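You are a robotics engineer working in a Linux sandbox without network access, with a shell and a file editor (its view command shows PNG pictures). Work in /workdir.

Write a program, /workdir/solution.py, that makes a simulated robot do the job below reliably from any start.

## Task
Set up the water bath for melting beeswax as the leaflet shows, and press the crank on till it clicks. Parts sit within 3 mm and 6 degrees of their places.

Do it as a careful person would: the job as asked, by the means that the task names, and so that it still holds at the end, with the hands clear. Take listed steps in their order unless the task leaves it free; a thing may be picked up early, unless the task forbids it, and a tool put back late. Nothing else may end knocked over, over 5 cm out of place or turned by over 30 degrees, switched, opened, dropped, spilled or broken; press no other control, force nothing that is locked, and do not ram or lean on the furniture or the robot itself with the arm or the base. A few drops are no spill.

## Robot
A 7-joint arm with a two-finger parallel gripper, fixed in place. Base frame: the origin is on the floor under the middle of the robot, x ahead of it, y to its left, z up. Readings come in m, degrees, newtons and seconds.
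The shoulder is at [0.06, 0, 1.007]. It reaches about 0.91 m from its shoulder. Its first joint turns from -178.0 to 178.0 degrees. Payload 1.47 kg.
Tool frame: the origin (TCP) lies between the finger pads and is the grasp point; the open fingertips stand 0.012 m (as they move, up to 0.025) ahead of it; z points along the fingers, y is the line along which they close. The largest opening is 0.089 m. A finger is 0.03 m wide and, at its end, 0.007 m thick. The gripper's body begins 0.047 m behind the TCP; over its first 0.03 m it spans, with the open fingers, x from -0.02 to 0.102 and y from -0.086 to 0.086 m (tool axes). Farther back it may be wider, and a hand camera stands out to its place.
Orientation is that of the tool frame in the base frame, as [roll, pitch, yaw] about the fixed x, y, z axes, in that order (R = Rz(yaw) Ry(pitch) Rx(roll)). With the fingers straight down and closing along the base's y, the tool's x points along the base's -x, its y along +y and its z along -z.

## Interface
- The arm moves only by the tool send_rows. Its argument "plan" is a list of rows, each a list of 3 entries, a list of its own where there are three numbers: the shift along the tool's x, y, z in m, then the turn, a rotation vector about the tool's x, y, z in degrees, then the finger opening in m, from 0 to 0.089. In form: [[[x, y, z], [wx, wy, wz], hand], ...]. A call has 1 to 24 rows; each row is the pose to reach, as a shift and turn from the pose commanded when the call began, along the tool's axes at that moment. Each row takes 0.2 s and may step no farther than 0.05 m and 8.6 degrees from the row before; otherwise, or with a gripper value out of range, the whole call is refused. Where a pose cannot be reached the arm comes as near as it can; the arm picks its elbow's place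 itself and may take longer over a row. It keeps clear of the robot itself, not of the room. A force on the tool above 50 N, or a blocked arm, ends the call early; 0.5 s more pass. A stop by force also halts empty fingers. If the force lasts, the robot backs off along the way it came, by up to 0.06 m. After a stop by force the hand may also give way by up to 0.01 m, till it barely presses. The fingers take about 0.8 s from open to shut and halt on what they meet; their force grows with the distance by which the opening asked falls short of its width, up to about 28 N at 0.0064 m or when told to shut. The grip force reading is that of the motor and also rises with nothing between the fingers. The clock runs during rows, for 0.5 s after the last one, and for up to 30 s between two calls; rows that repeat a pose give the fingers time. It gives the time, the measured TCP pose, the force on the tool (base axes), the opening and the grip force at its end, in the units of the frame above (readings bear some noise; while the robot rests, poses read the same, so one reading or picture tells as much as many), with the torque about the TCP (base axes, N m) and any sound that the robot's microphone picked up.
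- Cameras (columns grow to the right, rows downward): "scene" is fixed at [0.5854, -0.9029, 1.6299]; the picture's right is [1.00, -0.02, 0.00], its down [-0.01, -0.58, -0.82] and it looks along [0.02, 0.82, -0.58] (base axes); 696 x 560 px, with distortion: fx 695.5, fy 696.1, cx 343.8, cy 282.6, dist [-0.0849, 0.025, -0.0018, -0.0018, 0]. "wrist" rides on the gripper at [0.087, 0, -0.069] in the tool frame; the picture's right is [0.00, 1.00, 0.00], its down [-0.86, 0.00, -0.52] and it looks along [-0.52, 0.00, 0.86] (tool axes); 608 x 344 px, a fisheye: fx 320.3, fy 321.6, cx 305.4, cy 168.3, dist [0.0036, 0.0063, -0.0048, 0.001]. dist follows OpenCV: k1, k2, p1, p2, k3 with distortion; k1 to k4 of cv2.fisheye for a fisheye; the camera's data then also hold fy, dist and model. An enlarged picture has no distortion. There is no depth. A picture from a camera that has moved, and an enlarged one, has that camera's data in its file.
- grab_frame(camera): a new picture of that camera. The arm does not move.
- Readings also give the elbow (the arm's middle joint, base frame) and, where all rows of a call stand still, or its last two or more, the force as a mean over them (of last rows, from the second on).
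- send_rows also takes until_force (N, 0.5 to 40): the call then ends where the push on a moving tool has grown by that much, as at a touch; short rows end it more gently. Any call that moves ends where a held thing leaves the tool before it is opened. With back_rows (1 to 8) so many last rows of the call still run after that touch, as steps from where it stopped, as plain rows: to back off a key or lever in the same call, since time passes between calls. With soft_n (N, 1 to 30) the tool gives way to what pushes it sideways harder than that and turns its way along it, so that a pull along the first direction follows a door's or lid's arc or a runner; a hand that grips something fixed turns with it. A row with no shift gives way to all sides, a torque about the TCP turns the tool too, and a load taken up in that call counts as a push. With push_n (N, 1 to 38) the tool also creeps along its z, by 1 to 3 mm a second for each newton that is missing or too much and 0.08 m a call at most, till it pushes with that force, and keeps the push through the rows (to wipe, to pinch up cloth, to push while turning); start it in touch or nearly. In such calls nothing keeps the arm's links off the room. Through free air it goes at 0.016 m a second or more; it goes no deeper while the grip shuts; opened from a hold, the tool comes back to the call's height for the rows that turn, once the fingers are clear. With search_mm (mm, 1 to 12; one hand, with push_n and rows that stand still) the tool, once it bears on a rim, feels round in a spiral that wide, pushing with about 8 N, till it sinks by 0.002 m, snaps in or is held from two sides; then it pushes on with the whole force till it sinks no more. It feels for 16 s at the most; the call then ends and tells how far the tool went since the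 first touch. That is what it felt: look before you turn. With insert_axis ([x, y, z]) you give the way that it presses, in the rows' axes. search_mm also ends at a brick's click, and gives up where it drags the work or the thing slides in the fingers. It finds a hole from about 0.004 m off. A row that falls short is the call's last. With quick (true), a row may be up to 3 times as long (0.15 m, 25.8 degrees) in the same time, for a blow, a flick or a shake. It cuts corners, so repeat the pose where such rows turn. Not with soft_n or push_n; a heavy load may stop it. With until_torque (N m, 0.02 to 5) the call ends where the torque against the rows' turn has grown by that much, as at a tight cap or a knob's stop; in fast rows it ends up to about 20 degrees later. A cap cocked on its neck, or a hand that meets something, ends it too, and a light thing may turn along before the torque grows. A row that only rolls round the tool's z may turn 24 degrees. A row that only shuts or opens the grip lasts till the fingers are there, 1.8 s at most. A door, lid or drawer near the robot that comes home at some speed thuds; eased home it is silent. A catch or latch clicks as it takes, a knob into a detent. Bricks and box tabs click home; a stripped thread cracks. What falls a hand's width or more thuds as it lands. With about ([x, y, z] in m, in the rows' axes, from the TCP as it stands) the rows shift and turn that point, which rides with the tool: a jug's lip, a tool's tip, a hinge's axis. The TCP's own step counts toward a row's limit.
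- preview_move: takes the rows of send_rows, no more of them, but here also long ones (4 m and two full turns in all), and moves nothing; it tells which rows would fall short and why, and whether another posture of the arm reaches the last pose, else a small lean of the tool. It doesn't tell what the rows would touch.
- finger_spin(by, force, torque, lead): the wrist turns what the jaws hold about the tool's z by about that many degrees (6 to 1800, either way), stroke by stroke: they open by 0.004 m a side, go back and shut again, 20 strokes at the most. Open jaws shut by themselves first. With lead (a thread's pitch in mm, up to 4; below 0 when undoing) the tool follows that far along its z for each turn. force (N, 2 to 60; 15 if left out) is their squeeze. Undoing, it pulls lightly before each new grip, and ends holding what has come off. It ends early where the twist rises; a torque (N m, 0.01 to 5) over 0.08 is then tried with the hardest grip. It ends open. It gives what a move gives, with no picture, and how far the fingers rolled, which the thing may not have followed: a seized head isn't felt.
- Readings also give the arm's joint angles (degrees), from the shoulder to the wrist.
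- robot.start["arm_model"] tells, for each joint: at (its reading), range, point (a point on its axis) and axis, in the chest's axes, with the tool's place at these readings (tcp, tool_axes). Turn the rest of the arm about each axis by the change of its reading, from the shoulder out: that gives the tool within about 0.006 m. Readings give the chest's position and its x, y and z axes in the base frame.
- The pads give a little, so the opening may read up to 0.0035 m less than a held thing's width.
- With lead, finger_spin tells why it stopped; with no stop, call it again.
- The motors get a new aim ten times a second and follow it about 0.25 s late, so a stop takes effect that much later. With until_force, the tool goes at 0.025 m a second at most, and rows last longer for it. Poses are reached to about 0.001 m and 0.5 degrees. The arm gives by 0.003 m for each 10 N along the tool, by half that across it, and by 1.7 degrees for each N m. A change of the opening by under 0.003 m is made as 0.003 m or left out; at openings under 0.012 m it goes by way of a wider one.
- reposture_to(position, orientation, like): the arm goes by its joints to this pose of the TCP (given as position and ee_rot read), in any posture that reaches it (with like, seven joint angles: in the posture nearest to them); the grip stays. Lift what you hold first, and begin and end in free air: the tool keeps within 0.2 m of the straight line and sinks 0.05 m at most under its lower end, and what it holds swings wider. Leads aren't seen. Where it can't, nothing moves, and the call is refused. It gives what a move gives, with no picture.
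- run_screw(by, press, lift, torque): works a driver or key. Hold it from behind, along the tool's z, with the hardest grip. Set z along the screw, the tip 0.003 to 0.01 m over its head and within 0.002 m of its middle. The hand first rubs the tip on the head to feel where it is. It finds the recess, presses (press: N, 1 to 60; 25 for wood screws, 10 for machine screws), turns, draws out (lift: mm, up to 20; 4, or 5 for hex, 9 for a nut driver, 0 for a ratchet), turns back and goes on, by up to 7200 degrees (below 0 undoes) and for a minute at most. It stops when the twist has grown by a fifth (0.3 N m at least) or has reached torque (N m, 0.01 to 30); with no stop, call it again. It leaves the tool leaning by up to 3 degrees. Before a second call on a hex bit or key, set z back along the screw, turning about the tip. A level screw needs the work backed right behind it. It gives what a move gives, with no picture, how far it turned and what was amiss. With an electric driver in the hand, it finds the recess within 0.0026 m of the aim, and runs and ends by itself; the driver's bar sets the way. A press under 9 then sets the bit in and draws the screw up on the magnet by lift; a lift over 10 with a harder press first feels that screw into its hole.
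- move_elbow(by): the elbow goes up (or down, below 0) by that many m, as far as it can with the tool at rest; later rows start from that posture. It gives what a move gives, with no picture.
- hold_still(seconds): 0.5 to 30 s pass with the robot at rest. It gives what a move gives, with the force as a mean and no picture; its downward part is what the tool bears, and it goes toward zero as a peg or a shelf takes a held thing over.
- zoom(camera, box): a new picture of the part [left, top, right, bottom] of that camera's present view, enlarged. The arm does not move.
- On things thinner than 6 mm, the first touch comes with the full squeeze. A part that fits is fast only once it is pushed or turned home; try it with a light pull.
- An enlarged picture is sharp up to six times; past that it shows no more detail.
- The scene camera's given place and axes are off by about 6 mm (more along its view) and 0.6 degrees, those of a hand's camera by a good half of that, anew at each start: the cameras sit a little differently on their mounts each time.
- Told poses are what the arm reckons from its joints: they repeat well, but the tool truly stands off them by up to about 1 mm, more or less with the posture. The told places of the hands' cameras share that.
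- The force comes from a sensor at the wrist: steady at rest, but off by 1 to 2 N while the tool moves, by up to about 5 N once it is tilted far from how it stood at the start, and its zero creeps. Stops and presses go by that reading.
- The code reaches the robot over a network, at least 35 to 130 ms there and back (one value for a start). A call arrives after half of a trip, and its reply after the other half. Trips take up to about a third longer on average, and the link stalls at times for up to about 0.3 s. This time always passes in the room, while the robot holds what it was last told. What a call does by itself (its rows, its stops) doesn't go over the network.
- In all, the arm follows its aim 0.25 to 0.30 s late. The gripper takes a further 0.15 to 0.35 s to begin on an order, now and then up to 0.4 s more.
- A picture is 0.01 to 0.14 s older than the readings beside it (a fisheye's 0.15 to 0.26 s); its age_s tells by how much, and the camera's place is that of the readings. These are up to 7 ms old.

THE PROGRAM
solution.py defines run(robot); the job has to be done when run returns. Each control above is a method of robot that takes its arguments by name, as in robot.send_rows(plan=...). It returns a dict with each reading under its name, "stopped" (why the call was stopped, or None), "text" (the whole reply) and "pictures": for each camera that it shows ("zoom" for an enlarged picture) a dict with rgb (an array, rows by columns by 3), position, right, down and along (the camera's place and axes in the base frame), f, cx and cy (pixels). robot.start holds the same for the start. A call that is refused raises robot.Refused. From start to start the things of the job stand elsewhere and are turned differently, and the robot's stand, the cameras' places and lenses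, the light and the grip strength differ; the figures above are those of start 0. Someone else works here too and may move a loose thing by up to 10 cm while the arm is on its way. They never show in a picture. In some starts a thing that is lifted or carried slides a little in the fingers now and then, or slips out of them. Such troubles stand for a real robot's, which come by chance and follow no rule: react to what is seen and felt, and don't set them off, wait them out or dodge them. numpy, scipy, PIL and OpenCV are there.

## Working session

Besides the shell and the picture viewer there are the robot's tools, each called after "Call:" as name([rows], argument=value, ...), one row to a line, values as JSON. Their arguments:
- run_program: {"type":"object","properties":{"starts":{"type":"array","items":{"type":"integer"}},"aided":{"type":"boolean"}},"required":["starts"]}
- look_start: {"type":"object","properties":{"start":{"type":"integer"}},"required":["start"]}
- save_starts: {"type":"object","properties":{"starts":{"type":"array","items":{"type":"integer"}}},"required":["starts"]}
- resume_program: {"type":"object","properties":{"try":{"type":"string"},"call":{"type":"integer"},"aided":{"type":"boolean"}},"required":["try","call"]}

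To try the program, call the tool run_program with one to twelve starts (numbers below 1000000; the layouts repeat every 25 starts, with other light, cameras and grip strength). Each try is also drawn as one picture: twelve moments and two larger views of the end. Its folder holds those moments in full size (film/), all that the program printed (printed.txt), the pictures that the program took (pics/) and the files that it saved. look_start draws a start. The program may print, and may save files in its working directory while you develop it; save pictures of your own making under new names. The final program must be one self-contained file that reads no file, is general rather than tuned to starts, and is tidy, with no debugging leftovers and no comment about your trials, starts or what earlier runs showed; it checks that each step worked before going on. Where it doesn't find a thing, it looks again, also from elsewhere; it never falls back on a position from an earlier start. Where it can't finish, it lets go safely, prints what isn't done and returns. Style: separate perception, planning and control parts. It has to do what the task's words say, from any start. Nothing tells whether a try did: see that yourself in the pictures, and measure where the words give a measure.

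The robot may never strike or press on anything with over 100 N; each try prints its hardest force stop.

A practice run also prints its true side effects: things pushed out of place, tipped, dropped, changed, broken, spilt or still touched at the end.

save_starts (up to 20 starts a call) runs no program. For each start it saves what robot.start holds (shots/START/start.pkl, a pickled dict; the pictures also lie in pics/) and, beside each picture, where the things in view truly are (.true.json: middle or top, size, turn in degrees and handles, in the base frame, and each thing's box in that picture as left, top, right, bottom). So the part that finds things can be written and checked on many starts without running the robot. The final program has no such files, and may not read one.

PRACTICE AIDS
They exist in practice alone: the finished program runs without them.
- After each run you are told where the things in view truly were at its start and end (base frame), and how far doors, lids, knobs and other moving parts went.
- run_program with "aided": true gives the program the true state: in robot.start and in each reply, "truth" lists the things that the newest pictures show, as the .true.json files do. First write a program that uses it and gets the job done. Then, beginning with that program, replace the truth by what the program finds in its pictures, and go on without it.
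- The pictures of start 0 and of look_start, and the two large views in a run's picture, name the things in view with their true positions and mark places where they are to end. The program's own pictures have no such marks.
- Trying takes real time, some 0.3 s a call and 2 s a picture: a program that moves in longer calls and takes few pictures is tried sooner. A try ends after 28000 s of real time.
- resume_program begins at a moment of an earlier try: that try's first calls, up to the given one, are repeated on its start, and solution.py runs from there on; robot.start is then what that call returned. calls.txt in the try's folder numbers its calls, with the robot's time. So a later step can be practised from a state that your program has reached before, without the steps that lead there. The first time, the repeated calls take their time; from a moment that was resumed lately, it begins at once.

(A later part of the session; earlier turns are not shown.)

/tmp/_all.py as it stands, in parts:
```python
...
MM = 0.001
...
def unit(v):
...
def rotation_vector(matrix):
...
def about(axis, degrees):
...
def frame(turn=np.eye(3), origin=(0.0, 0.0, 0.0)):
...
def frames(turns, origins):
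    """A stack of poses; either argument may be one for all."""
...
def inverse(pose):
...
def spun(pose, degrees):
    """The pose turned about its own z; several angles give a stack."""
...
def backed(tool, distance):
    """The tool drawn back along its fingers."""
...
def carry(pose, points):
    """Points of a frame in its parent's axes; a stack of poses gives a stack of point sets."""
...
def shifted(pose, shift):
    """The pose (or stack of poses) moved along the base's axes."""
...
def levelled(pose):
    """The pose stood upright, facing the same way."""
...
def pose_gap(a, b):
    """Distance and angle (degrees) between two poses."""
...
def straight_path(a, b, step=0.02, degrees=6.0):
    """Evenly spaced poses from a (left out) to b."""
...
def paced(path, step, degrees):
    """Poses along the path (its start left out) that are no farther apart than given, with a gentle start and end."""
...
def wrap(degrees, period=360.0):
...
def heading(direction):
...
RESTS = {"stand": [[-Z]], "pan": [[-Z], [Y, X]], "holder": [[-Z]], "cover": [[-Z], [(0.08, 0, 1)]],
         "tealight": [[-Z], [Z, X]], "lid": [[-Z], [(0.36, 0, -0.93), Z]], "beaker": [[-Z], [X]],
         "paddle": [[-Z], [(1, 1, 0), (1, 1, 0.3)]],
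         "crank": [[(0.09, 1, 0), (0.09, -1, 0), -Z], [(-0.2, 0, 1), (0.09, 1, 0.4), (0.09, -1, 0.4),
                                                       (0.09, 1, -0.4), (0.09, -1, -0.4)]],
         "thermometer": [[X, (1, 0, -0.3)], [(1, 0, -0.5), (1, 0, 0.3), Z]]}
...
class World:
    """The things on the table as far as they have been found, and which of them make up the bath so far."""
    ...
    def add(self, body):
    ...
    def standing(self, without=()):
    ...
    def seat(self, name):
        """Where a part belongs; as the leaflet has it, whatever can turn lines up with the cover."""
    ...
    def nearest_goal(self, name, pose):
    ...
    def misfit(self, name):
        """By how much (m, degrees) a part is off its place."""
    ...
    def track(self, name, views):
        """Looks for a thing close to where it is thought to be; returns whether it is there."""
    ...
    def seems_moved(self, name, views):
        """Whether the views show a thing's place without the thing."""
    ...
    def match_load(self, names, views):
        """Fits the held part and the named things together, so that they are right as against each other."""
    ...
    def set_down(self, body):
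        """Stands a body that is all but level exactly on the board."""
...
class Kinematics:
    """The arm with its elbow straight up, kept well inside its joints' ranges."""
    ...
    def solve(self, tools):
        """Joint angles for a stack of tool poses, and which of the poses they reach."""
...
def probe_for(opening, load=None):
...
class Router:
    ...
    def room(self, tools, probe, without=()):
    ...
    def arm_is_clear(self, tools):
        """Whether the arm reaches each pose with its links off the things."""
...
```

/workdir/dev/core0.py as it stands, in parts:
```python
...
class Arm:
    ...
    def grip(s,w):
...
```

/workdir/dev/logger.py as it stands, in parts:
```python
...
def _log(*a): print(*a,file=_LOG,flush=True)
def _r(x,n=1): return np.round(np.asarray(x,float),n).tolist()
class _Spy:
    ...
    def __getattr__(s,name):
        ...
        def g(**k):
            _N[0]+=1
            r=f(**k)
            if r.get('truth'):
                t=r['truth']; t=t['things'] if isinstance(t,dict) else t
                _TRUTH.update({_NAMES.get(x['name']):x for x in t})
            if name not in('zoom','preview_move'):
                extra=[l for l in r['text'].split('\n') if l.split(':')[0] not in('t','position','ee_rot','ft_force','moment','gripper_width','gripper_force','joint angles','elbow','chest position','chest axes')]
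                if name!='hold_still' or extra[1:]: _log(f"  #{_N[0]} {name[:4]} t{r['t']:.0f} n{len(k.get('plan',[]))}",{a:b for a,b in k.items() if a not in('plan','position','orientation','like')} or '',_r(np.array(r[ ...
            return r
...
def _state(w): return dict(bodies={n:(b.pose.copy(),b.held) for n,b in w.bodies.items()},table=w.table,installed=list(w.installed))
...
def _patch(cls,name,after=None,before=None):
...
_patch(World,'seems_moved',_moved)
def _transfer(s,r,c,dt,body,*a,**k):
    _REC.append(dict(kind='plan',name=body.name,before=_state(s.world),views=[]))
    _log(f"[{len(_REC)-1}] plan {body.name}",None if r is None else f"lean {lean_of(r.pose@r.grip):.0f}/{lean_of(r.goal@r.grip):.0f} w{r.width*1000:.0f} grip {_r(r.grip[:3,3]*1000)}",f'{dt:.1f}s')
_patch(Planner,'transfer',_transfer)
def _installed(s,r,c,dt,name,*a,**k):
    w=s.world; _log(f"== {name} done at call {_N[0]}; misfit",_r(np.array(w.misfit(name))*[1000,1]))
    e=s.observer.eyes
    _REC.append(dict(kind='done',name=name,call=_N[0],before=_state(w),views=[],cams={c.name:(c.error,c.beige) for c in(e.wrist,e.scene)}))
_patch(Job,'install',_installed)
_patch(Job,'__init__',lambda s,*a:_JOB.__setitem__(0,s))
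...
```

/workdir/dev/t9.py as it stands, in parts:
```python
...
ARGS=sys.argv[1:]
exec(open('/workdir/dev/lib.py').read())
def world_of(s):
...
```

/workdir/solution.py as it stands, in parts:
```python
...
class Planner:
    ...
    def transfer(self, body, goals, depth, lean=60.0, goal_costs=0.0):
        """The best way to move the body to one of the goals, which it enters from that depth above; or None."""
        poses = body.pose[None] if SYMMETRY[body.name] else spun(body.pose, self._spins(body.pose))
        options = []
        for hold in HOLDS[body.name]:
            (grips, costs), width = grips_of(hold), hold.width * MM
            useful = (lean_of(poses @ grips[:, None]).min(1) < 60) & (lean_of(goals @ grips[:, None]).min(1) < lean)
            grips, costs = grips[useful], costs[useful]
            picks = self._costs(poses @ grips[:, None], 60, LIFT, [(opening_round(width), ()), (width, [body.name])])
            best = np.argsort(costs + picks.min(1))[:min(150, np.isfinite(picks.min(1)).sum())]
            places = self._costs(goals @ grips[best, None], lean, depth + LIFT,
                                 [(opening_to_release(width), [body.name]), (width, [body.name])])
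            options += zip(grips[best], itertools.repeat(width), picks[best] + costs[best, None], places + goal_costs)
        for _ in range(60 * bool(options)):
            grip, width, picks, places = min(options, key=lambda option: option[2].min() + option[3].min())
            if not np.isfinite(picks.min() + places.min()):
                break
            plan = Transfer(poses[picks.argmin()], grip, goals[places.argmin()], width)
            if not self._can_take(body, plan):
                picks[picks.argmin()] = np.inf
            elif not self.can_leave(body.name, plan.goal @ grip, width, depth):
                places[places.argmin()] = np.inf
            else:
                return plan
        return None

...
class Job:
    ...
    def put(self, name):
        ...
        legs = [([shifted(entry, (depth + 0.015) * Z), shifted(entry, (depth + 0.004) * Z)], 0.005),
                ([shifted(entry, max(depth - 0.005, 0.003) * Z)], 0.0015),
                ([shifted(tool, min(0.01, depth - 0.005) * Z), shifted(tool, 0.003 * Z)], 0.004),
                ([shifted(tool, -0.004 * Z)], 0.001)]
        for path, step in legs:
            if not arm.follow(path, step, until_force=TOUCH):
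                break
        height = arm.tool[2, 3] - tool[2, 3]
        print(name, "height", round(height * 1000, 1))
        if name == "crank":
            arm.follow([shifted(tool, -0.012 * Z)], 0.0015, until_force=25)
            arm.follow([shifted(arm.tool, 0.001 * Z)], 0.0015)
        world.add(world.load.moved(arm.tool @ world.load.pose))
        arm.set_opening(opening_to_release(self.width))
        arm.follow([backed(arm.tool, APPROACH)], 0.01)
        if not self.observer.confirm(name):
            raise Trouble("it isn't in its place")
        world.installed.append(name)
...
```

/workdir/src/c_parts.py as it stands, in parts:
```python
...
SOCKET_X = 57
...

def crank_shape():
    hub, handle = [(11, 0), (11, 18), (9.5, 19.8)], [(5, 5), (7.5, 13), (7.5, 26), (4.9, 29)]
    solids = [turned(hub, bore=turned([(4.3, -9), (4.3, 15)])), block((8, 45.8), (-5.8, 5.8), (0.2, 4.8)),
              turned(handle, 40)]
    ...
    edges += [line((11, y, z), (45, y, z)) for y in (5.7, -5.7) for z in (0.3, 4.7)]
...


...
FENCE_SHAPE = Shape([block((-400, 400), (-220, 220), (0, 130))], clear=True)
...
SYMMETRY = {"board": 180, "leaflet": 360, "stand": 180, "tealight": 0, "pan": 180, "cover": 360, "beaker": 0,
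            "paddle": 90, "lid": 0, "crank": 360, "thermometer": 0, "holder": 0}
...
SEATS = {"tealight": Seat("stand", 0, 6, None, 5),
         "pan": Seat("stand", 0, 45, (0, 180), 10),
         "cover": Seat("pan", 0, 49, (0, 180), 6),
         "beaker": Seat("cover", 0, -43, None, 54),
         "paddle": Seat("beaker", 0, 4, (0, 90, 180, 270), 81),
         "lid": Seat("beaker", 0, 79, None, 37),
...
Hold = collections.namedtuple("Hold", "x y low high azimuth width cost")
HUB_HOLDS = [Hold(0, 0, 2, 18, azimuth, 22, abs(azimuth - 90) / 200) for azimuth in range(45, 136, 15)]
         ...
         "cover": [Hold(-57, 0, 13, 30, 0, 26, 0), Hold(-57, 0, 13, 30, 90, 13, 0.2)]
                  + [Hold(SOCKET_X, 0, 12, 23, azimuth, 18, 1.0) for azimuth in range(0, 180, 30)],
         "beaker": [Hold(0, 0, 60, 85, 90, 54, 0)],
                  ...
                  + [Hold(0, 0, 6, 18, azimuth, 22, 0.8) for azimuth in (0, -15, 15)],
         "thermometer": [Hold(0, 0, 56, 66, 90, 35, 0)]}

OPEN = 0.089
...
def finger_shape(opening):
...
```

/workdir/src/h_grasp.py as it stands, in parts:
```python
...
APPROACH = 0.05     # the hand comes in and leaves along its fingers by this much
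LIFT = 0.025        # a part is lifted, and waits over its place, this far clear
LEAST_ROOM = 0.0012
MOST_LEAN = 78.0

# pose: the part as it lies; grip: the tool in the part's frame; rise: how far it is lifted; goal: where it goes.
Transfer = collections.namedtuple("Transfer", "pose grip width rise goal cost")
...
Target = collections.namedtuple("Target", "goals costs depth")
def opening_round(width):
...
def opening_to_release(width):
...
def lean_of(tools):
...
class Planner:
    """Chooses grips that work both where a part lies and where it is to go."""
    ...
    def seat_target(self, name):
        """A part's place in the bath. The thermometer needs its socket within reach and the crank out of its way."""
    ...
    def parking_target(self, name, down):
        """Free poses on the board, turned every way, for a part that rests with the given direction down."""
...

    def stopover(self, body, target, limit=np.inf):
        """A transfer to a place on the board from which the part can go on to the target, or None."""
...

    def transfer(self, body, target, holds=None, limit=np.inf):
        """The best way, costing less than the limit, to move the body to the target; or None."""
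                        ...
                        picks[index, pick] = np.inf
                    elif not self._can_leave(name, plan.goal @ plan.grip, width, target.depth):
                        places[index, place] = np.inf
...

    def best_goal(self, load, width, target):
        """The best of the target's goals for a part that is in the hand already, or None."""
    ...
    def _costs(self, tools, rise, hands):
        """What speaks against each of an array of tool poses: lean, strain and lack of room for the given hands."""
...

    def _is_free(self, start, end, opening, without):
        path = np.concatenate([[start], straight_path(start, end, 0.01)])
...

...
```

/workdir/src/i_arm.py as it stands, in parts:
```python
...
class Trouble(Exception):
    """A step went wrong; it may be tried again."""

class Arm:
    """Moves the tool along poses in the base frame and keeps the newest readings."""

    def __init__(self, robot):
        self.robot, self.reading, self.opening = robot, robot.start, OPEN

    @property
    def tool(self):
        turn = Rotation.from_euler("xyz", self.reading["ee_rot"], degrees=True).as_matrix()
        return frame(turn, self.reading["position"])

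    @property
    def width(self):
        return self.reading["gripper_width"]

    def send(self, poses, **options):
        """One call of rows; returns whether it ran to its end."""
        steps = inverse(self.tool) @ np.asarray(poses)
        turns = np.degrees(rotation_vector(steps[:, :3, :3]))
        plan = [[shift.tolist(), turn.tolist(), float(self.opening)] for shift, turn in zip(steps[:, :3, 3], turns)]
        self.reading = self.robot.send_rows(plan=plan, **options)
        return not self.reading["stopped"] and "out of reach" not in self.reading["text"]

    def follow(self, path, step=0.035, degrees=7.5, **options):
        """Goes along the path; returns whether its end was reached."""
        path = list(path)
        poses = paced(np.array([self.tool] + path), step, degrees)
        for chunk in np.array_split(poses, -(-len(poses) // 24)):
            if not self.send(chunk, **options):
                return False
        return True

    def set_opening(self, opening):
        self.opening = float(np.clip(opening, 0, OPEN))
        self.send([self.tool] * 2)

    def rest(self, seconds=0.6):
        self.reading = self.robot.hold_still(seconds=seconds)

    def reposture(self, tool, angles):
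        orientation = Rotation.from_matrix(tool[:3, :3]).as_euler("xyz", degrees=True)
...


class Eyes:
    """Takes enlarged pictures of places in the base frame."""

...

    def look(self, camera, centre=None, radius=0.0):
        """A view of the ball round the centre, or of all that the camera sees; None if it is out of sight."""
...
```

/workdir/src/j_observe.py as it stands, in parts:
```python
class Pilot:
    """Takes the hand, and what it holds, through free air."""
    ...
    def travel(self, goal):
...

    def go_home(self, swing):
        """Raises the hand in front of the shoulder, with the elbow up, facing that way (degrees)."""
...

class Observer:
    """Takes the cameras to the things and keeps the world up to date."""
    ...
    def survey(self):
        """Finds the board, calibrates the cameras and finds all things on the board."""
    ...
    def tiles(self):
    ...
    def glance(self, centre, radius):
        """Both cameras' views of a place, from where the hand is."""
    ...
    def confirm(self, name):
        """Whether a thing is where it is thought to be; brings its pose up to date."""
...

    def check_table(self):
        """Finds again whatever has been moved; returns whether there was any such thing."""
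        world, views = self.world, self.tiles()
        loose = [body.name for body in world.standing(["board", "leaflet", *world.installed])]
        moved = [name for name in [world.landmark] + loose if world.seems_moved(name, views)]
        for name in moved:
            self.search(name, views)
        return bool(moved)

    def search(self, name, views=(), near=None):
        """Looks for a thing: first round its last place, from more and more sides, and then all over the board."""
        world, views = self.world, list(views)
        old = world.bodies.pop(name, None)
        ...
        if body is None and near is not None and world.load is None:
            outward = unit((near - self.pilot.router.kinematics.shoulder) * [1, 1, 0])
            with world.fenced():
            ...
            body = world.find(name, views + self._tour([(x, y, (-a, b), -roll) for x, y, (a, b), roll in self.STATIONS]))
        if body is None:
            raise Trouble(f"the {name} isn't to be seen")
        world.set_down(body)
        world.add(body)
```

```bash
cd /workdir && python3 - <<'E'
def sub(path,old,new,count=1):
    s=open('/workdir/'+path).read(); assert old in s,(path,old); open('/workdir/'+path,'w').write(s.replace(old,new,count))
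sub('src/c_parts.py','"thermometer": [Hold(0, 0, 56, 66, 90, 35, 0)]}','"thermometer": [Hold(0, 0, 56, 66, 90, 35, 0), Hold(0, 0, 18, 45, 90, 4, 1.0)]}')
sub('src/c_parts.py','[Hold(SOCKET_X, 0, 12, 23, azimuth, 18, 1.0) for azimuth in range(0, 180, 30)]','[Hold(SOCKET_X, 0, 12, 23, azimuth, 18, 1.0 + abs(azimuth) / 60) for azimuth in range(-60, 91, 30)]')
sub('src/h_grasp.py','''    def stopover(self, body, target, limit=np.inf):''','''    def next_move(self, name):
        """The transfer that takes a part to its place or, where that is better, to a stopover; and which it is."""
        body, target = self.world[name], self.seat_target(name)
        direct = self.transfer(body, target)
        if direct is not None and direct.cost < AWKWARD:
            return direct, True
        detour = self.stopover(body, target, direct.cost + 1.5 if direct else np.inf)
        return detour or direct, detour is None

    def crank_turn(self, degrees):
        """A grip on the crank's hub and the tool's path that turn it by that much, or by a part of it; or None."""
        crank = self.world["crank"]
        for share in (1.0, 0.5, 0.25):
            arc = spun(levelled(crank.pose), np.linspace(0, share * degrees, 25))
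            plan = self.transfer(crank, Target(arc[-1:], 0.0, 0.0), HUB_HOLDS, limit=AWKWARD - 2 * share)
            if plan is not None and self.router.arm_is_clear(arc @ plan.grip).all():
                rolls = self.kinematics.solve(arc @ plan.grip)[0][:, 6]
                if np.abs(np.diff(rolls)).max() < 1:
                    return plan
        return None

    def crank_press(self):
        """The pose at which the shut fingertips touch the top of the crank's hub, or None."""
        crank = self.world["crank"]
        turns = np.array([about(Z, azimuth) @ about(Y, 180 + lean)
                          for azimuth in range(0, 360, 30) for lean in range(-40, 41, 10)])
        corners = finger_shape(0.0).corners @ np.swapaxes(turns, 1, 2)
        lowest = corners[..., 2:] < corners[..., 2:].min(1, keepdims=True) + 1e-4
        tools = frames(turns, carry(crank.pose, HUB_TOP * Z) - (corners * lowest).sum(1) / lowest.sum(1))
        costs = self._costs(shifted(tools, 0.005 * Z), LIFT, [(0.0, ())])
        return tools[costs.argmin()] if np.isfinite(costs.min()) else None

    def stopover(self, body, target, limit=np.inf):''')
sub('src/h_grasp.py','MOST_LEAN = 78.0\n','MOST_LEAN = 78.0\nAWKWARD = 6.0       # the cost from which on a transfer is worth avoiding\n')
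sub('src/c_parts.py','def crank_shape():','HUB_TOP = 0.0198\n\n\ndef crank_shape():')
s=open('src/i_arm.py').read()
a=s.index('class Arm:'); b=s.index('class Eyes:')
s=s[:a]+'''class Arm:
    """Moves the tool along poses in the base frame; keeps the newest readings and the pose that it aims at."""

    def __init__(self, robot):
        self.robot, self.reading, self.opening, self.clicks = robot, robot.start, OPEN, 0
        self.aim = self.tool

    @property
    def tool(self):
        turn = Rotation.from_euler("xyz", self.reading["ee_rot"], degrees=True).as_matrix()
        return frame(turn, self.reading["position"])

    @property
    def width(self):
        return self.reading["gripper_width"]

    def _call(self, control, **arguments):
        try:
            self.reading = getattr(self.robot, control)(**arguments)
        except self.robot.Refused as refusal:
            raise Trouble(f"the robot refused a move: {refusal}") from refusal
        self.clicks += "click" in self.reading["text"]

    def send(self, poses, **options):
        """One call of rows; returns whether it ran to its end."""
        steps = inverse(self.aim) @ np.asarray(poses)
        turns = np.degrees(rotation_vector(steps[:, :3, :3]))
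        plan = [[shift.tolist(), turn.tolist(), float(self.opening)] for shift, turn in zip(steps[:, :3, 3], turns)]
        self._call("send_rows", plan=plan, **options)
        done = not self.reading["stopped"] and "out of reach" not in self.reading["text"]
        self.aim = poses[-1] if done else self.tool
        return done

    def follow(self, path, step=0.035, degrees=7.5, **options):
        """Goes along the path; returns whether its end was reached."""
        poses = paced(np.array([self.aim, *path]), step, degrees)
        return all(self.send(chunk, **options) for chunk in np.array_split(poses, -(-len(poses) // 24)))

    def set_opening(self, opening):
        self.opening = opening
        self.send([self.aim] * 2)

    def rest(self, seconds=0.6):
        self._call("hold_still", seconds=seconds)
        self.aim = self.tool

    def reposture(self, tool, angles):
        orientation = Rotation.from_matrix(tool[:3, :3]).as_euler("xyz", degrees=True)
        self._call("reposture_to", position=tool[:3, 3].tolist(), orientation=orientation.tolist(),
                   like=np.degrees(angles).tolist())
        self.aim = self.tool


'''+s[b:]
open('src/i_arm.py','w').write(s)
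sub('src/j_observe.py','''    def go_home(self, swing):''','''    def rise(self):
        """Lifts the hand straight up, as far as the arm allows, till it is higher than any loose thing."""
        tool, world = self.arm.tool, self.world
        lowest = carry(tool, probe_for(self.arm.width, world.load)[:, :3])[:, 2].min()
        height = world.table + FENCE_SHAPE.high[2] + self.router.MARGIN - lowest
        path = straight_path(tool, shifted(tool, height * Z), 0.01)
        path = path[np.cumprod(self.router.kinematics.solve(path)[1]).astype(bool)]
        if height > 0 and len(path):
            self.arm.follow(path, 0.02)

    def go_home(self, swing):''')
sub('src/j_observe.py','''            outward = unit((near''','''            self.pilot.rise()
            outward = unit((near''')
sub('src/j_observe.py','''    def check_table(self):
        """Finds again whatever has been moved; returns whether there was any such thing."""
        world, views = self.world, self.tiles()
        loose = [body.name for body in world.standing(["board", "leaflet", *world.installed])]
        moved = [name for name in [world.landmark] + loose if world.seems_moved(name, views)]
        for name in moved:
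            self.search(name, views)
        return bool(moved)
''','''    def check_table(self):
        """Finds again whatever has been moved."""
        world, views = self.world, self.tiles()
        for name in [world.landmark] + [body.name for body in world.standing(["board", "leaflet", *world.installed])]:
            if world.seems_moved(name, views):
                self.search(name, views)

    def look_round(self):
        """All that the cameras see from where the hand is."""
        self.arm.rest()
        return self.tiles() + [self.eyes.look(self.eyes.wrist)]
''')
sub('src/j_observe.py','''        if body is None:
            raise Trouble(f"the {name} isn't to be seen")
        world.set_down(body)
        world.add(body)''','''        if body is None:
            raise Trouble(f"the {name} isn't to be seen")
        world.set_down(body)
        world.add(body)''')
E
cat > src/k_job.py <<'E'
# ======================================================================
# Control: the job
# ======================================================================

TOUCH = 3.5         # newtons
ATTEMPTS = 8
SEATED = (0.0028, 5.0)  # how far (m, degrees) a part may be off its place


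class Handler:
    """Takes parts and puts them down, by sight and touch."""

    def __init__(self, arm, pilot, observer, planner, world):
        self.arm, self.pilot, self.observer, self.planner, self.world = arm, pilot, observer, planner, world
        self.plan = None

    def grasp(self, name, plan):
        """Shuts the fingers on a part; returns the part's pose."""
        arm, world = self.arm, self.world
        arm.opening, before = opening_round(plan.width), world[name].pose
        self.pilot.travel(backed(plan.pose @ plan.grip, APPROACH))
        if not self.observer.confirm(name):
            raise Trouble("it isn't where it was")
        world.set_down(world[name])
        self.plan = plan = plan._replace(pose=world[name].pose @ inverse(before) @ plan.pose)
        if not self.planner.can_take(name, plan, 0.0):
            raise Trouble("it lies otherwise than it seemed")
        tool = plan.pose @ plan.grip
        arm.follow([backed(tool, 0.035)], 0.015)
        arm.follow([backed(tool, 0.012)], 0.005, until_force=TOUCH) and arm.follow([tool], 0.003, until_force=TOUCH)
        if pose_gap(arm.tool, tool)[0] > 0.003:
            self.draw_back()
            raise Trouble("the fingers met something on their way to it")
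        arm.set_opening(0.0)
        if not self.grips():
            arm.set_opening(opening_round(plan.width))
            self.draw_back()
            raise Trouble("the fingers missed it")
        return plan.pose

    def take(self, name, plan):
        pose = self.grasp(name, plan)
        self.world.add(self.world[name].moved(inverse(self.arm.tool) @ pose, held=True))
        self.arm.follow([shifted(self.arm.aim, plan.rise * Z)], 0.01)
        if not self.holds():
            raise Trouble("it isn't in the hand")

    def grips(self):
        return -0.0045 < self.arm.width - self.plan.width < 0.003

    def holds(self):
        return self.grips() and self.observer.confirm(self.world.load.name)

    def hover(self, goal, height, names):
        """Carries the load over the goal and looks at it and at the named things; returns the views."""
        world = self.world
        self.pilot.travel(shifted(goal @ inverse(world.load.pose), height * Z))
        centre = carry(shifted(goal, (height - LIFT) * Z), world.load.shape.centre * [1, 1, 0.5]) + 0.5 * LIFT * Z
        views = self.observer.glance(centre, max(world.load.shape.radius, 0.05) + 0.035)
        if not (self.grips() and world.track(world.load.name, views)):
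            raise Trouble("it isn't in the hand")
        if names:
            if not world.track(world.landmark, views):
                self.observer.search(world.landmark, self.observer.look_round())
            else:
                world.match_load(names, views)

    def line_up(self):
        """Brings the load over its place in the bath till the pictures show it there; returns that place."""
        world, name = self.world, self.world.load.name
        target = self.planner.seat_target(name)
        names = [other for other in world.installed if other in (world.landmark, SEATS[name].parent, "paddle")]
        goal = self.planner.best_goal(world.load, self.plan.width, target)
        for _ in range(4):
            if goal is None:
                break
            self.hover(goal, target.depth + LIFT, names)
            goal = world.nearest_goal(name, goal)
            distance, angle = pose_gap(shifted(goal, (target.depth + LIFT) * Z), self.arm.tool @ world.load.pose)
            if not self.planner.can_leave(name, goal @ inverse(world.load.pose), self.plan.width, target.depth, 0.0):
                goal = self.planner.best_goal(world.load, self.plan.width, self.planner.seat_target(name))
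            elif distance < 0.003 and angle < 2.5:
                return goal
        raise Trouble("it can't be put in with this grip")

    def lower(self, tool, depth, entry=np.zeros(3)):
        """Lowers the load, slowly where it enters (shifted by entry) and where it lands, till it touches.

        Returns how far above the given tool pose that was."""
        legs = [(depth + 0.015, entry, 0.01), (depth + 0.004, entry, 0.005), (depth - 0.005, entry, 0.0015),
                (0.003, 0.0, 0.004), (-0.004, 0.0, 0.001)]
        for height, shift, step in legs:
            if step == 0.001 or 0.003 <= height < self.arm.aim[2, 3] - tool[2, 3] - 0.002:
                if not self.arm.follow([shifted(tool, shift + height * Z)], step, until_force=TOUCH):
                    break
        return self.arm.tool[2, 3] - tool[2, 3]

    def insert(self):
        """Puts the load into its place in the bath and lets go of it."""
        arm, world, name = self.arm, self.world, self.world.load.name
        depth = SEATS[name].depth * MM
        for _ in range(3):
            goal = self.line_up()
            tool = goal @ inverse(world.load.pose)
            shaft = carry(world["paddle"].pose, 0.11 * Z) if name == "lid" else goal[:3, 3]
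            height = self.lower(tool, depth, (shaft - goal[:3, 3]) * [1, 1, 0])
            print(name, "height", round(height * 1000, 1))
            if name == "crank" and height < depth - 0.004:
                self.press(22.0)
                return self.release()
            if height < 0.003:
                return self.release()
            arm.follow([shifted(arm.aim, (depth + LIFT - height) * Z)], 0.008)
        raise Trouble("it doesn't go in")

    def press(self, force):
        """Presses straight down from a touch, up to the force, and eases off again."""
        start = self.arm.aim
        self.arm.follow([shifted(start, -0.022 * Z)], 0.001, until_force=force)
        self.arm.rest()

    def park(self, target):
        """Puts the load down on the board."""
        goal = self.planner.best_goal(self.world.load, self.plan.width, target)
        if goal is None:
            raise Trouble("there is no place to put it down")
        self.hover(goal, LIFT, [])
        self.lower(goal @ inverse(self.world.load.pose), 0.0)
        self.release()

    def release(self):
        load = self.world.load
        self.world.add(load.moved(self.arm.tool @ load.pose))
        self.let_go(load.name)

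    def let_go(self, name):
        self.arm.set_opening(opening_to_release(self.plan.width))
        self.draw_back()
        if not self.observer.confirm(name):
            raise Trouble("it didn't stay where it was put")

    def draw_back(self):
        self.arm.follow([backed(self.arm.aim, APPROACH)], 0.01)


class Job:
    """Goes through the leaflet's steps, checks each and tries again where one goes wrong."""

    def __init__(self, robot):
        kinematics = Kinematics(robot.start)
        self.arm, self.world = Arm(robot), World()
        self.planner = Planner(kinematics, self.world)
        self.pilot = Pilot(self.arm, self.planner.router, self.world)
        self.observer = Observer(self.arm, Eyes(self.arm, kinematics), self.pilot, self.world)
        self.handler = Handler(self.arm, self.pilot, self.observer, self.planner, self.world)

    def persist(self, step, name):
        """Repeats a step that concerns the named part till it reports that it is done."""
        trouble = None
        for _ in range(ATTEMPTS):
            try:
                if trouble:
                    self.recover(name)
                    trouble = None
                if step(name):
                    return
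            except Trouble as error:
                trouble = error
        raise trouble or Trouble("it doesn't come right")

    def recover(self, name):
        """Empties the hand and finds the part again."""
        world, handler = self.world, self.handler
        if world.load is not None and handler.holds():
            handler.park(self.planner.return_target(handler.plan, name))
        else:
            if world.load is not None:
                world.add(world.load.moved(self.arm.tool @ world.load.pose))
            if name not in world.bodies or not self.observer.confirm(name):
                self.observer.search(name, self.observer.look_round())

    def is_seated(self, name):
        distance, angle = self.world.misfit(name)
        if name == "crank":
            return np.linalg.norm((self.world[name].pose - self.world.seat(name))[:3, 3]) < 0.012
        return distance < SEATED[0] and angle < SEATED[1]

    def install(self, name):
        if self.is_seated(name):
            self.world.installed.append(name)
            return True
        self.observer.check_table()
        plan, direct = self.planner.next_move(name)
        if plan is None:
            raise Trouble("there is no way to grip it")
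        self.handler.take(name, plan)
        if direct:
            self.handler.insert()
        else:
            self.handler.park(Target(plan.goal[None], 0.0, 0.0))
        return False

    def press_crank(self, name):
        """Presses on the hub with shut fingertips unless the crank has clicked already."""
        if self.arm.clicks:
            return True
        tool = self.planner.crank_press()
        if tool is None:
            raise Trouble("the hub can't be reached")
        self.arm.opening = 0.0
        self.pilot.travel(shifted(tool, LIFT * Z))
        self.handler.lower(tool, 0.0)
        self.handler.press(36.0)
        self.arm.follow([shifted(tool, LIFT * Z)], 0.01)
        self.observer.confirm(name)
        return False

    def crank_angle(self):
        """Degrees from the direction of the thermometer's socket to that of the crank."""
        return wrap(heading(self.world["crank"].pose[:3, 0]) - heading(self.world["cover"].pose[:3, 0]))

    def swing_crank_aside(self, name):
        angle = self.crank_angle()
        if abs(angle) > 60:
            return True
        sides = sorted((80, -80), key=lambda side: abs(side - angle))
        self.turn_crank([side - angle for side in sides])
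        return False

    def point_crank(self, name):
        angle = self.crank_angle()
        if abs(angle) < 3:
            return True
        self.turn_crank([-angle])
        return False

    def turn_crank(self, choices):
        plan = next(filter(None, map(self.planner.crank_turn, choices)), None)
        if plan is None:
            raise Trouble("the crank can't be turned")
        pose, world = levelled(self.handler.grasp("crank", plan)), self.world
        degrees = wrap(heading(plan.goal[:3, 0]) - heading(pose[:3, 0]))
        self.arm.follow(spun(pose, np.linspace(0, degrees, 25)[1:]) @ inverse(pose) @ self.arm.aim, 0.01, 5.0)
        turned = wrap(heading(self.arm.tool[:3, 1]) - heading((pose @ plan.grip)[:3, 1]))
        for name in ("crank", "paddle"):
            world[name].pose = spun(world[name].pose, turned)
        self.handler.let_go("crank")

    def steps(self):
        steps = [(f"putting in the {name}", self.install, name) for name in SEATS]
        steps[-1:-1] = [("pressing the crank till it clicks", self.press_crank, "crank"),
                        ("swinging the crank aside", self.swing_crank_aside, "crank")]
        return steps + [("pointing the crank as the leaflet shows", self.point_crank, "crank")]

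    def run(self):
        todo = self.steps()
        try:
            self.observer.survey()
            while todo:
                self.persist(*todo[0][1:])
                todo.pop(0)
        except Trouble as trouble:
            print(f"Stopped, as {trouble}. Not done: {'; '.join(step[0] for step in todo)}.")
        self.pilot.rise()


def run(robot):
    Job(robot).run()
E
python3 - <<'E'
def sub(path,old,new,count=1):
    s=open('/workdir/'+path).read(); assert old in s,(path,old); open('/workdir/'+path,'w').write(s.replace(old,new,count))
s=open('/workdir/src/h_grasp.py').read()
a=s.index('    def _is_free(')
s=s[:a]+'''    def _is_free(self, start, end, opening, without, room):
        path = np.concatenate([[start], straight_path(start, end, 0.01)])
        return (self.router.room(path, probe_for(opening), without).min() > room - 0.0005
                and self.router.arm_is_clear(path[[0, -1]]).all())

    def can_take(self, name, plan, room=LEAST_ROOM):
        tool = plan.pose @ plan.grip
        return (self._is_free(backed(tool, APPROACH), tool, opening_round(plan.width), (), room)
                and self._is_free(tool, shifted(tool, plan.rise * Z), plan.width, [name], room))

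    def can_leave(self, name, tool, width, depth, room=LEAST_ROOM):
        """Whether the hand can lower a part to that pose, let go of it and draw back."""
        return (self._is_free(shifted(tool, (depth + LIFT) * Z), tool, width, [name], room)
                and self._is_free(tool, backed(tool, APPROACH), opening_to_release(width), [name], room))
'''
s=s.replace('self._can_leave','self.can_leave')
s=s.replace('''    def next_move(self, name):''','''    def return_target(self, plan, name):
        """Free poses on the board for a part that rests about as it lay or in one of its usual ways."""
        downs = RESTS[name][0] + [min(itertools.chain(*RESTS[name]), key=lambda down: unit(down) @ plan.pose[2, :3])]
        goals, costs, _ = zip(*(self.parking_target(name, down) for down in downs))
        goals = np.concatenate(goals)
        if not SYMMETRY[name]:
            return Target(np.concatenate([spun(goal, range(0, 360, 30)) for goal in goals]),
                          np.repeat(np.concatenate(costs), 12), 0.0)
        return Target(goals, np.concatenate(costs), 0.0)

    def next_move(self, name):''')
open('/workdir/src/h_grasp.py','w').write(s)
s=open('/workdir/dev/logger.py').read()
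s=s.replace('''def _installed(s,r,c,dt,name,*a,**k):
    w=s.world; _log(f"== {name} done at call {_N[0]}; misfit",_r(np.array(w.misfit(name))*[1000,1]))''','''def _installed(s,r,c,dt,step,name):
    w=s.world; _log(f"== {step.__name__} {name} done at call {_N[0]}; misfit",_r(np.array(w.misfit(name))*[1000,1]))''').replace("_patch(Job,'install',_installed)","_patch(Job,'persist',_installed)")
s=s.replace('''def _transfer(s,r,c,dt,body,*a,**k):
    _REC.append(dict(kind='plan',name=body.name,before=_state(s.world),views=[]))
    _log(f"[{len(_REC)-1}] plan {body.name}",None if r is None else f"lean {lean_of(r.pose@r.grip):.0f}/{lean_of(r.goal@r.grip):.0f} w{r.width*1000:.0f} grip {_r(r.grip[:3,3]*1000)}",f'{dt:.1f}s')
_patch(Planner,'transfer',_transfer)''','''def _transfer(s,r,c,dt,name):
    r,direct=r if isinstance(name,str) else (r,'turn %.0f'%name)
    _REC.append(dict(kind='plan',name=name,before=_state(s.world),views=[],plan=r and tuple(r)))
    _log(f"[{len(_REC)-1}] plan {name} direct={direct}",None if r is None else f"lean {lean_of(r.pose@r.grip):.0f}/{lean_of(r.goal@r.grip):.0f} w{r.width*1000:.0f} cost {r.cost:.1f} grip {_r(r.grip[:3,3]*1000)}",f'{dt:.1f}s')
_patch(Planner,'next_move',_transfer); _patch(Planner,'crank_turn',_transfer)
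def _lower(s,r,c,dt,*a,**k): _log('lowered to',_r(r*1000))
_patch(Handler,'lower',_lower)
def _send(s,r,c,dt,poses,**k):
    if r and not k.get('quiet'): _log('      lag',_r((s.tool[:3,3]-poses[-1][:3,3])*1000),_r(pose_gap(s.tool,poses[-1])[1],2))
_patch(Arm,'send',_send)
def _rest(s,r,c,dt,*a): _log('      rest',_r((s.tool[:3,3]-c[:3,3])*1000),_r(pose_gap(s.tool,c)[1],2),'F',_r(s.reading['ft_force']))
_patch(Arm,'rest',_rest,lambda s,*a:s.aim.copy())''')
s=s.replace("'chest position','chest axes')]","'chest position','chest axes','mean force',\"joints allow a turn about the tool's z of\")]").replace("extra[1:]","extra").replace("'|'.join(extra)[:300]","'|'.join(extra).replace('the force on the tool changed by as much as was asked; the commanded pose now lies on the row\\'s line, as far along as the tool got','TOUCH')[:300]")
open('/workdir/dev/logger.py','w').write(s)
sub('src/k_job.py','''            print(name, "height", round(height * 1000, 1))
''','')
E
./build.sh dev/logger.py; OMP_NUM_THREADS=1 python3 dev/t9.py 4
```

```text
2302 solution.py
4 cover:15/15,w26,c0.9,1s crank:31/60,w58,c4.4,2s therm:[None]park(37/22,w4,c5.1)38/52,w35,c2.3,48s
```

Call:
run_program(starts=[0,1,2,3,5,6], aided=true)

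```text
start 0: the program ran to its end; ended at 255 s after 217 calls; force stops 0; side effects: none; picture: runs/011_start0/film.png
truly, at the start (base frame, m): warmer stand middle [0.688, 0.211, 0.778], turned -91.0 degrees; unlit tea light middle [0.492, 0.153, 0.758], turned -45.0 degrees; oblong water pan middle [0.503, 0.402, 0.778], turned -102.0 degrees; red pan cover middle [0.832, 0.084, 0.766], turned 40.0 degrees; melting beaker middle [0.342, 0.3, 0.793], turned -174.0 degrees; stirring paddle middle [0.432, 0.213, 0.806], turned -45.0 degrees; beaker lid middle [0.535, 0.04, 0.758], turned 40.0 degrees; dial thermometer middle [0.683, -0.05, 0.768], turned 116.0 degrees; stirring crank middle [0.593, 0.003, 0.76], turned 52.0 degrees; beige prep board middle [0.616, 0.177, 0.745], turned -45.0 degrees
truly, at the end (base frame, m): warmer stand middle [0.688, 0.211, 0.778], turned -91.0 degrees; oblong water pan middle [0.687, 0.211, 0.824], turned -90.0 degrees; red pan cover middle [0.828, 0.087, 0.766], turned 42.0 degrees; melting beaker middle [0.342, 0.3, 0.793], turned -174.0 degrees; stirring paddle middle [0.432, 0.213, 0.806], turned -45.0 degrees; beaker lid middle [0.535, 0.04, 0.758], turned 40.0 degrees; dial thermometer middle [0.682, -0.047, 0.768], turned 116.0 degrees; stirring crank middle [0.593, 0.003, 0.76], turned 52.0 degrees; thermometer holder middle [0.725, -0.081, 0.778], turned -45.0 degrees; water bath leaflet middle [0.821, 0.382, 0.873], turned -45.0 degrees; beige prep board middle [0.616, 0.177, 0.745], turned -45.0 degrees; guest towel middle [1.095, -0.04, 0.759], its own corners [[0.978, -0.003, 0.743], [1.065, -0.112, 0.759], [1.094, -0.195, 0.747], [1.04, 0.041, 0.79]], 33% lying open
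Stopped, as the fingers missed it. Not done: putting in the cover; putting in the beaker; putting in the paddle; putting in the lid; putting in the crank; pressing the crank till it clicks; swinging the crank aside; putting in the thermometer; pointing the crank as the leaflet shows.

start 1: the program ran to its end; ended at 610 s after 460 calls; force stops 0; side effects: bath beaker is still touched; picture: runs/011_start1/film.png
truly, at the start (base frame, m): warmer stand middle [0.722, 0.213, 0.778], turned -45.0 degrees; unlit tea light middle [0.563, 0.153, 0.758], turned -45.0 degrees; oblong water pan middle [0.566, 0.335, 0.778], turned 59.0 degrees; red pan cover middle [0.872, 0.042, 0.766], turned 23.0 degrees; melting beaker middle [0.386, 0.33, 0.793], turned 159.0 degrees; stirring paddle middle [0.485, 0.221, 0.806], turned -63.0 degrees; beaker lid middle [0.623, 0.093, 0.758], turned -45.0 degrees; dial thermometer middle [0.857, -0.128, 0.756], turned -79.0 degrees; stirring crank middle [0.644, -0.012, 0.754], turned 84.0 degrees
truly, at the end (base frame, m): warmer stand middle [0.722, 0.213, 0.778], turned -45.0 degrees; oblong water pan middle [0.723, 0.212, 0.824], turned -45.0 degrees; red pan cover middle [0.724, 0.212, 0.861], turned -45.0 degrees; melting beaker middle [0.724, 0.212, 0.913], turned 68.0 degrees; stirring paddle middle [0.485, 0.221, 0.806], turned -63.0 degrees; beaker lid middle [0.623, 0.093, 0.758], turned -45.0 degrees; dial thermometer middle [0.857, -0.128, 0.756], turned -79.0 degrees; stirring crank middle [0.644, -0.012, 0.754], turned 85.0 degrees; beige prep board middle [0.687, 0.177, 0.745], turned -45.0 degrees; water bath leaflet middle [0.892, 0.382, 0.873], turned -45.0 degrees; thermometer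 holder middle [0.796, -0.081, 0.778], turned -45.0 degrees
Stopped, as it doesn't go in. Not done: putting in the beaker; putting in the paddle; putting in the lid; putting in the crank; pressing the crank till it clicks; swinging the crank aside; putting in the thermometer; pointing the crank as the leaflet shows.

start 2: the program ran to its end; ended at 522 s after 370 calls; force stops 0; side effects: none; picture: runs/011_start2/film.png
truly, at the start (base frame, m): warmer stand middle [0.668, -0.353, 0.778], turned -7.0 degrees; unlit tea light middle [0.506, -0.34, 0.758], turned -90.0 degrees; oblong water pan middle [0.685, -0.182, 0.778], turned -38.0 degrees; red pan cover middle [0.629, -0.605, 0.766], turned -87.0 degrees; melting beaker middle [0.508, -0.124, 0.793], turned -86.0 degrees; stirring paddle middle [0.523, -0.244, 0.806], turned -5.0 degrees; beaker lid middle [0.5, -0.544, 0.758], turned -150.0 degrees; dial thermometer middle [0.484, -0.716, 0.768], turned -44.0 degrees; stirring crank middle [0.435, -0.402, 0.755], turned 80.0 degrees
truly, at the end (base frame, m): warmer stand middle [0.668, -0.353, 0.778], turned -7.0 degrees; oblong water pan middle [0.669, -0.353, 0.824], turned -7.0 degrees; red pan cover middle [0.668, -0.354, 0.861], turned 173.0 degrees; melting beaker middle [0.667, -0.354, 0.847], turned -111.0 degrees; stirring paddle middle [0.667, -0.354, 0.866], turned -12.0 degrees; beaker lid middle [0.667, -0.353, 0.891], turned -142.0 degrees; dial thermometer middle [0.483, -0.716, 0.768], turned -44.0 degrees; stirring crank middle [0.67, -0.335, 0.924], turned 79.0 degrees; beige prep board middle [0.611, -0.41, 0.745], turned -90.0 degrees; water bath leaflet middle [0.901, -0.41, 0.873], turned -90.0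 degrees; thermometer holder middle [0.506, -0.67, 0.778], turned -90.0 degrees
Stopped, as it doesn't come right. Not done: pressing the crank till it clicks; swinging the crank aside; putting in the thermometer; pointing the crank as the leaflet shows.

start 3: the program ran to its end; ended at 257 s after 215 calls; force stops 0; side effects: none; picture: runs/011_start3/film.png
truly, at the start (base frame, m): warmer stand middle [0.663, 0.062, 0.778], turned -139.0 degrees; unlit tea light middle [0.482, 0.128, 0.758], turned -27.0 degrees; oblong water pan middle [0.553, 0.266, 0.778], turned 40.0 degrees; red pan cover middle [0.848, -0.011, 0.766], turned -43.0 degrees; melting beaker middle [0.327, 0.282, 0.793], turned -38.0 degrees; stirring paddle middle [0.43, 0.174, 0.806], turned -56.0 degrees; beaker lid middle [0.523, -0.037, 0.756], turned -37.0 degrees; dial thermometer middle [0.681, -0.157, 0.768], turned -124.0 degrees; stirring crank middle [0.588, -0.092, 0.754], turned 94.0 degrees
truly, at the end (base frame, m): warmer stand middle [0.663, 0.062, 0.778], turned -139.0 degrees; oblong water pan middle [0.663, 0.062, 0.824], turned 41.0 degrees; red pan cover middle [0.776, -0.074, 0.766], turned -41.0 degrees; melting beaker middle [0.327, 0.282, 0.793], turned -38.0 degrees; stirring paddle middle [0.43, 0.174, 0.806], turned -56.0 degrees; beaker lid middle [0.523, -0.037, 0.756], turned -37.0 degrees; dial thermometer middle [0.68, -0.157, 0.768], turned -124.0 degrees; stirring crank middle [0.588, -0.092, 0.754], turned 95.0 degrees; thermometer holder middle [0.725, -0.151, 0.778], turned -45.0 degrees; beige prep board middle [0.616, 0.107, 0.745], turned -45.0 degrees; guest towel middle [1.095, -0.111, 0.759], its own corners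 [[0.978, -0.073, 0.743], [1.065, -0.182, 0.759], [1.094, -0.266, 0.747], [1.04, -0.03, 0.79]], 33% lying open; water bath leaflet middle [0.821, 0.312, 0.873], turned -45.0 degrees
Stopped, as the fingers missed it. Not done: putting in the cover; putting in the beaker; putting in the paddle; putting in the lid; putting in the crank; pressing the crank till it clicks; swinging the crank aside; putting in the thermometer; pointing the crank as the leaflet shows.

start 5: the program ran to its end; ended at 150 s after 138 calls; force stops 0; side effects: none; picture: runs/011_start5/film.png
truly, at the start (base frame, m): warmer stand middle [0.502, -0.321, 0.778], turned -163.0 degrees; unlit tea light middle [0.356, -0.24, 0.758], turned -90.0 degrees; oblong water pan middle [0.558, -0.137, 0.778], turned 105.0 degrees; red pan cover middle [0.557, -0.5, 0.766], turned -85.0 degrees; melting beaker middle [0.322, -0.014, 0.793], turned -146.0 degrees; stirring paddle middle [0.395, -0.161, 0.806], turned -26.0 degrees; beaker lid middle [0.329, -0.34, 0.758], turned -169.0 degrees; dial thermometer middle [0.478, -0.598, 0.761], turned 144.0 degrees; stirring crank middle [0.337, -0.445, 0.76], turned 102.0 degrees; beige prep board middle [0.461, -0.31, 0.745], turned -90.0 degrees; water bath leaflet middle [0.751, -0.31, 0.873], turned -90.0 degrees
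truly, at the end (base frame, m): warmer stand middle [0.502, -0.321, 0.778], turned -163.0 degrees; oblong water pan middle [0.502, -0.321, 0.824], turned -163.0 degrees; red pan cover middle [0.557, -0.5, 0.766], turned -85.0 degrees; melting beaker middle [0.322, -0.014, 0.793], turned -146.0 degrees; stirring paddle middle [0.395, -0.161, 0.806], turned -26.0 degrees; beaker lid middle [0.329, -0.34, 0.758], turned -169.0 degrees; dial thermometer middle [0.478, -0.598, 0.761], turned 144.0 degrees; stirring crank middle [0.337, -0.445, 0.76], turned 102.0 degrees; beige prep board middle [0.461, -0.31, 0.745], turned -90.0 degrees; water bath leaflet middle [0.751, -0.31, 0.873], turned -90.0 degrees; thermometer holder middle [0.356, -0.57, 0.778], turned -90.0 degrees; guest towel middle [0.646, -0.802, 0.759], its own corners [[0.59, -0.693, 0.743], [0.574, -0.832, 0.759], [0.536, -0.912, 0.747], [0.665, -0.706, 0.79]], 33% lying open
Stopped, as the arm stopped on its way (None). Not done: putting in the cover; putting in the beaker; putting in the paddle; putting in the lid; putting in the crank; pressing the crank till it clicks; swinging the crank aside; putting in the thermometer; pointing the crank as the leaflet shows.

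start 6: the program ran to its end; ended at 474 s after 337 calls; force stops 0; side effects: none; picture: runs/011_start6/film.png
truly, at the start (base frame, m): warmer stand middle [0.721, 0.143, 0.778], turned -50.0 degrees; unlit tea light middle [0.536, 0.171, 0.758], turned 81.0 degrees; oblong water pan middle [0.584, 0.351, 0.778], turned 44.0 degrees; red pan cover middle [0.911, 0.036, 0.766], turned 145.0 degrees; melting beaker middle [0.491, 0.406, 0.793], turned 22.0 degrees; stirring paddle middle [0.704, 0.321, 0.806], turned 137.0 degrees; beaker lid middle [0.607, 0.046, 0.758], turned 18.0 degrees; dial thermometer middle [0.833, -0.102, 0.768], turned 10.0 degrees; stirring crank middle [0.698, 0.013, 0.765], turned -46.0 degrees
truly, at the end (base frame, m): warmer stand middle [0.721, 0.143, 0.778], turned -50.0 degrees; oblong water pan middle [0.721, 0.143, 0.824], turned -50.0 degrees; red pan cover middle [0.722, 0.143, 0.861], turned 130.0 degrees; melting beaker middle [0.723, 0.144, 0.847], turned -22.0 degrees; stirring paddle middle [0.723, 0.145, 0.866], turned 130.0 degrees; beaker lid middle [0.722, 0.145, 0.891], turned 12.0 degrees; dial thermometer middle [0.837, -0.102, 0.768], turned 10.0 degrees; stirring crank middle [0.708, 0.133, 0.924], turned -141.0 degrees; beige prep board middle [0.689, 0.175, 0.745], turned -46.0 degrees; thermometer holder middle [0.792, -0.086, 0.778], turned -46.0 degrees; water bath leaflet middle [0.892, 0.382, 0.873], turned -45.0 degrees
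Stopped, as it doesn't come right. Not done: pressing the crank till it clicks; swinging the crank aside; putting in the thermometer; pointing the crank as the leaflet shows.
```

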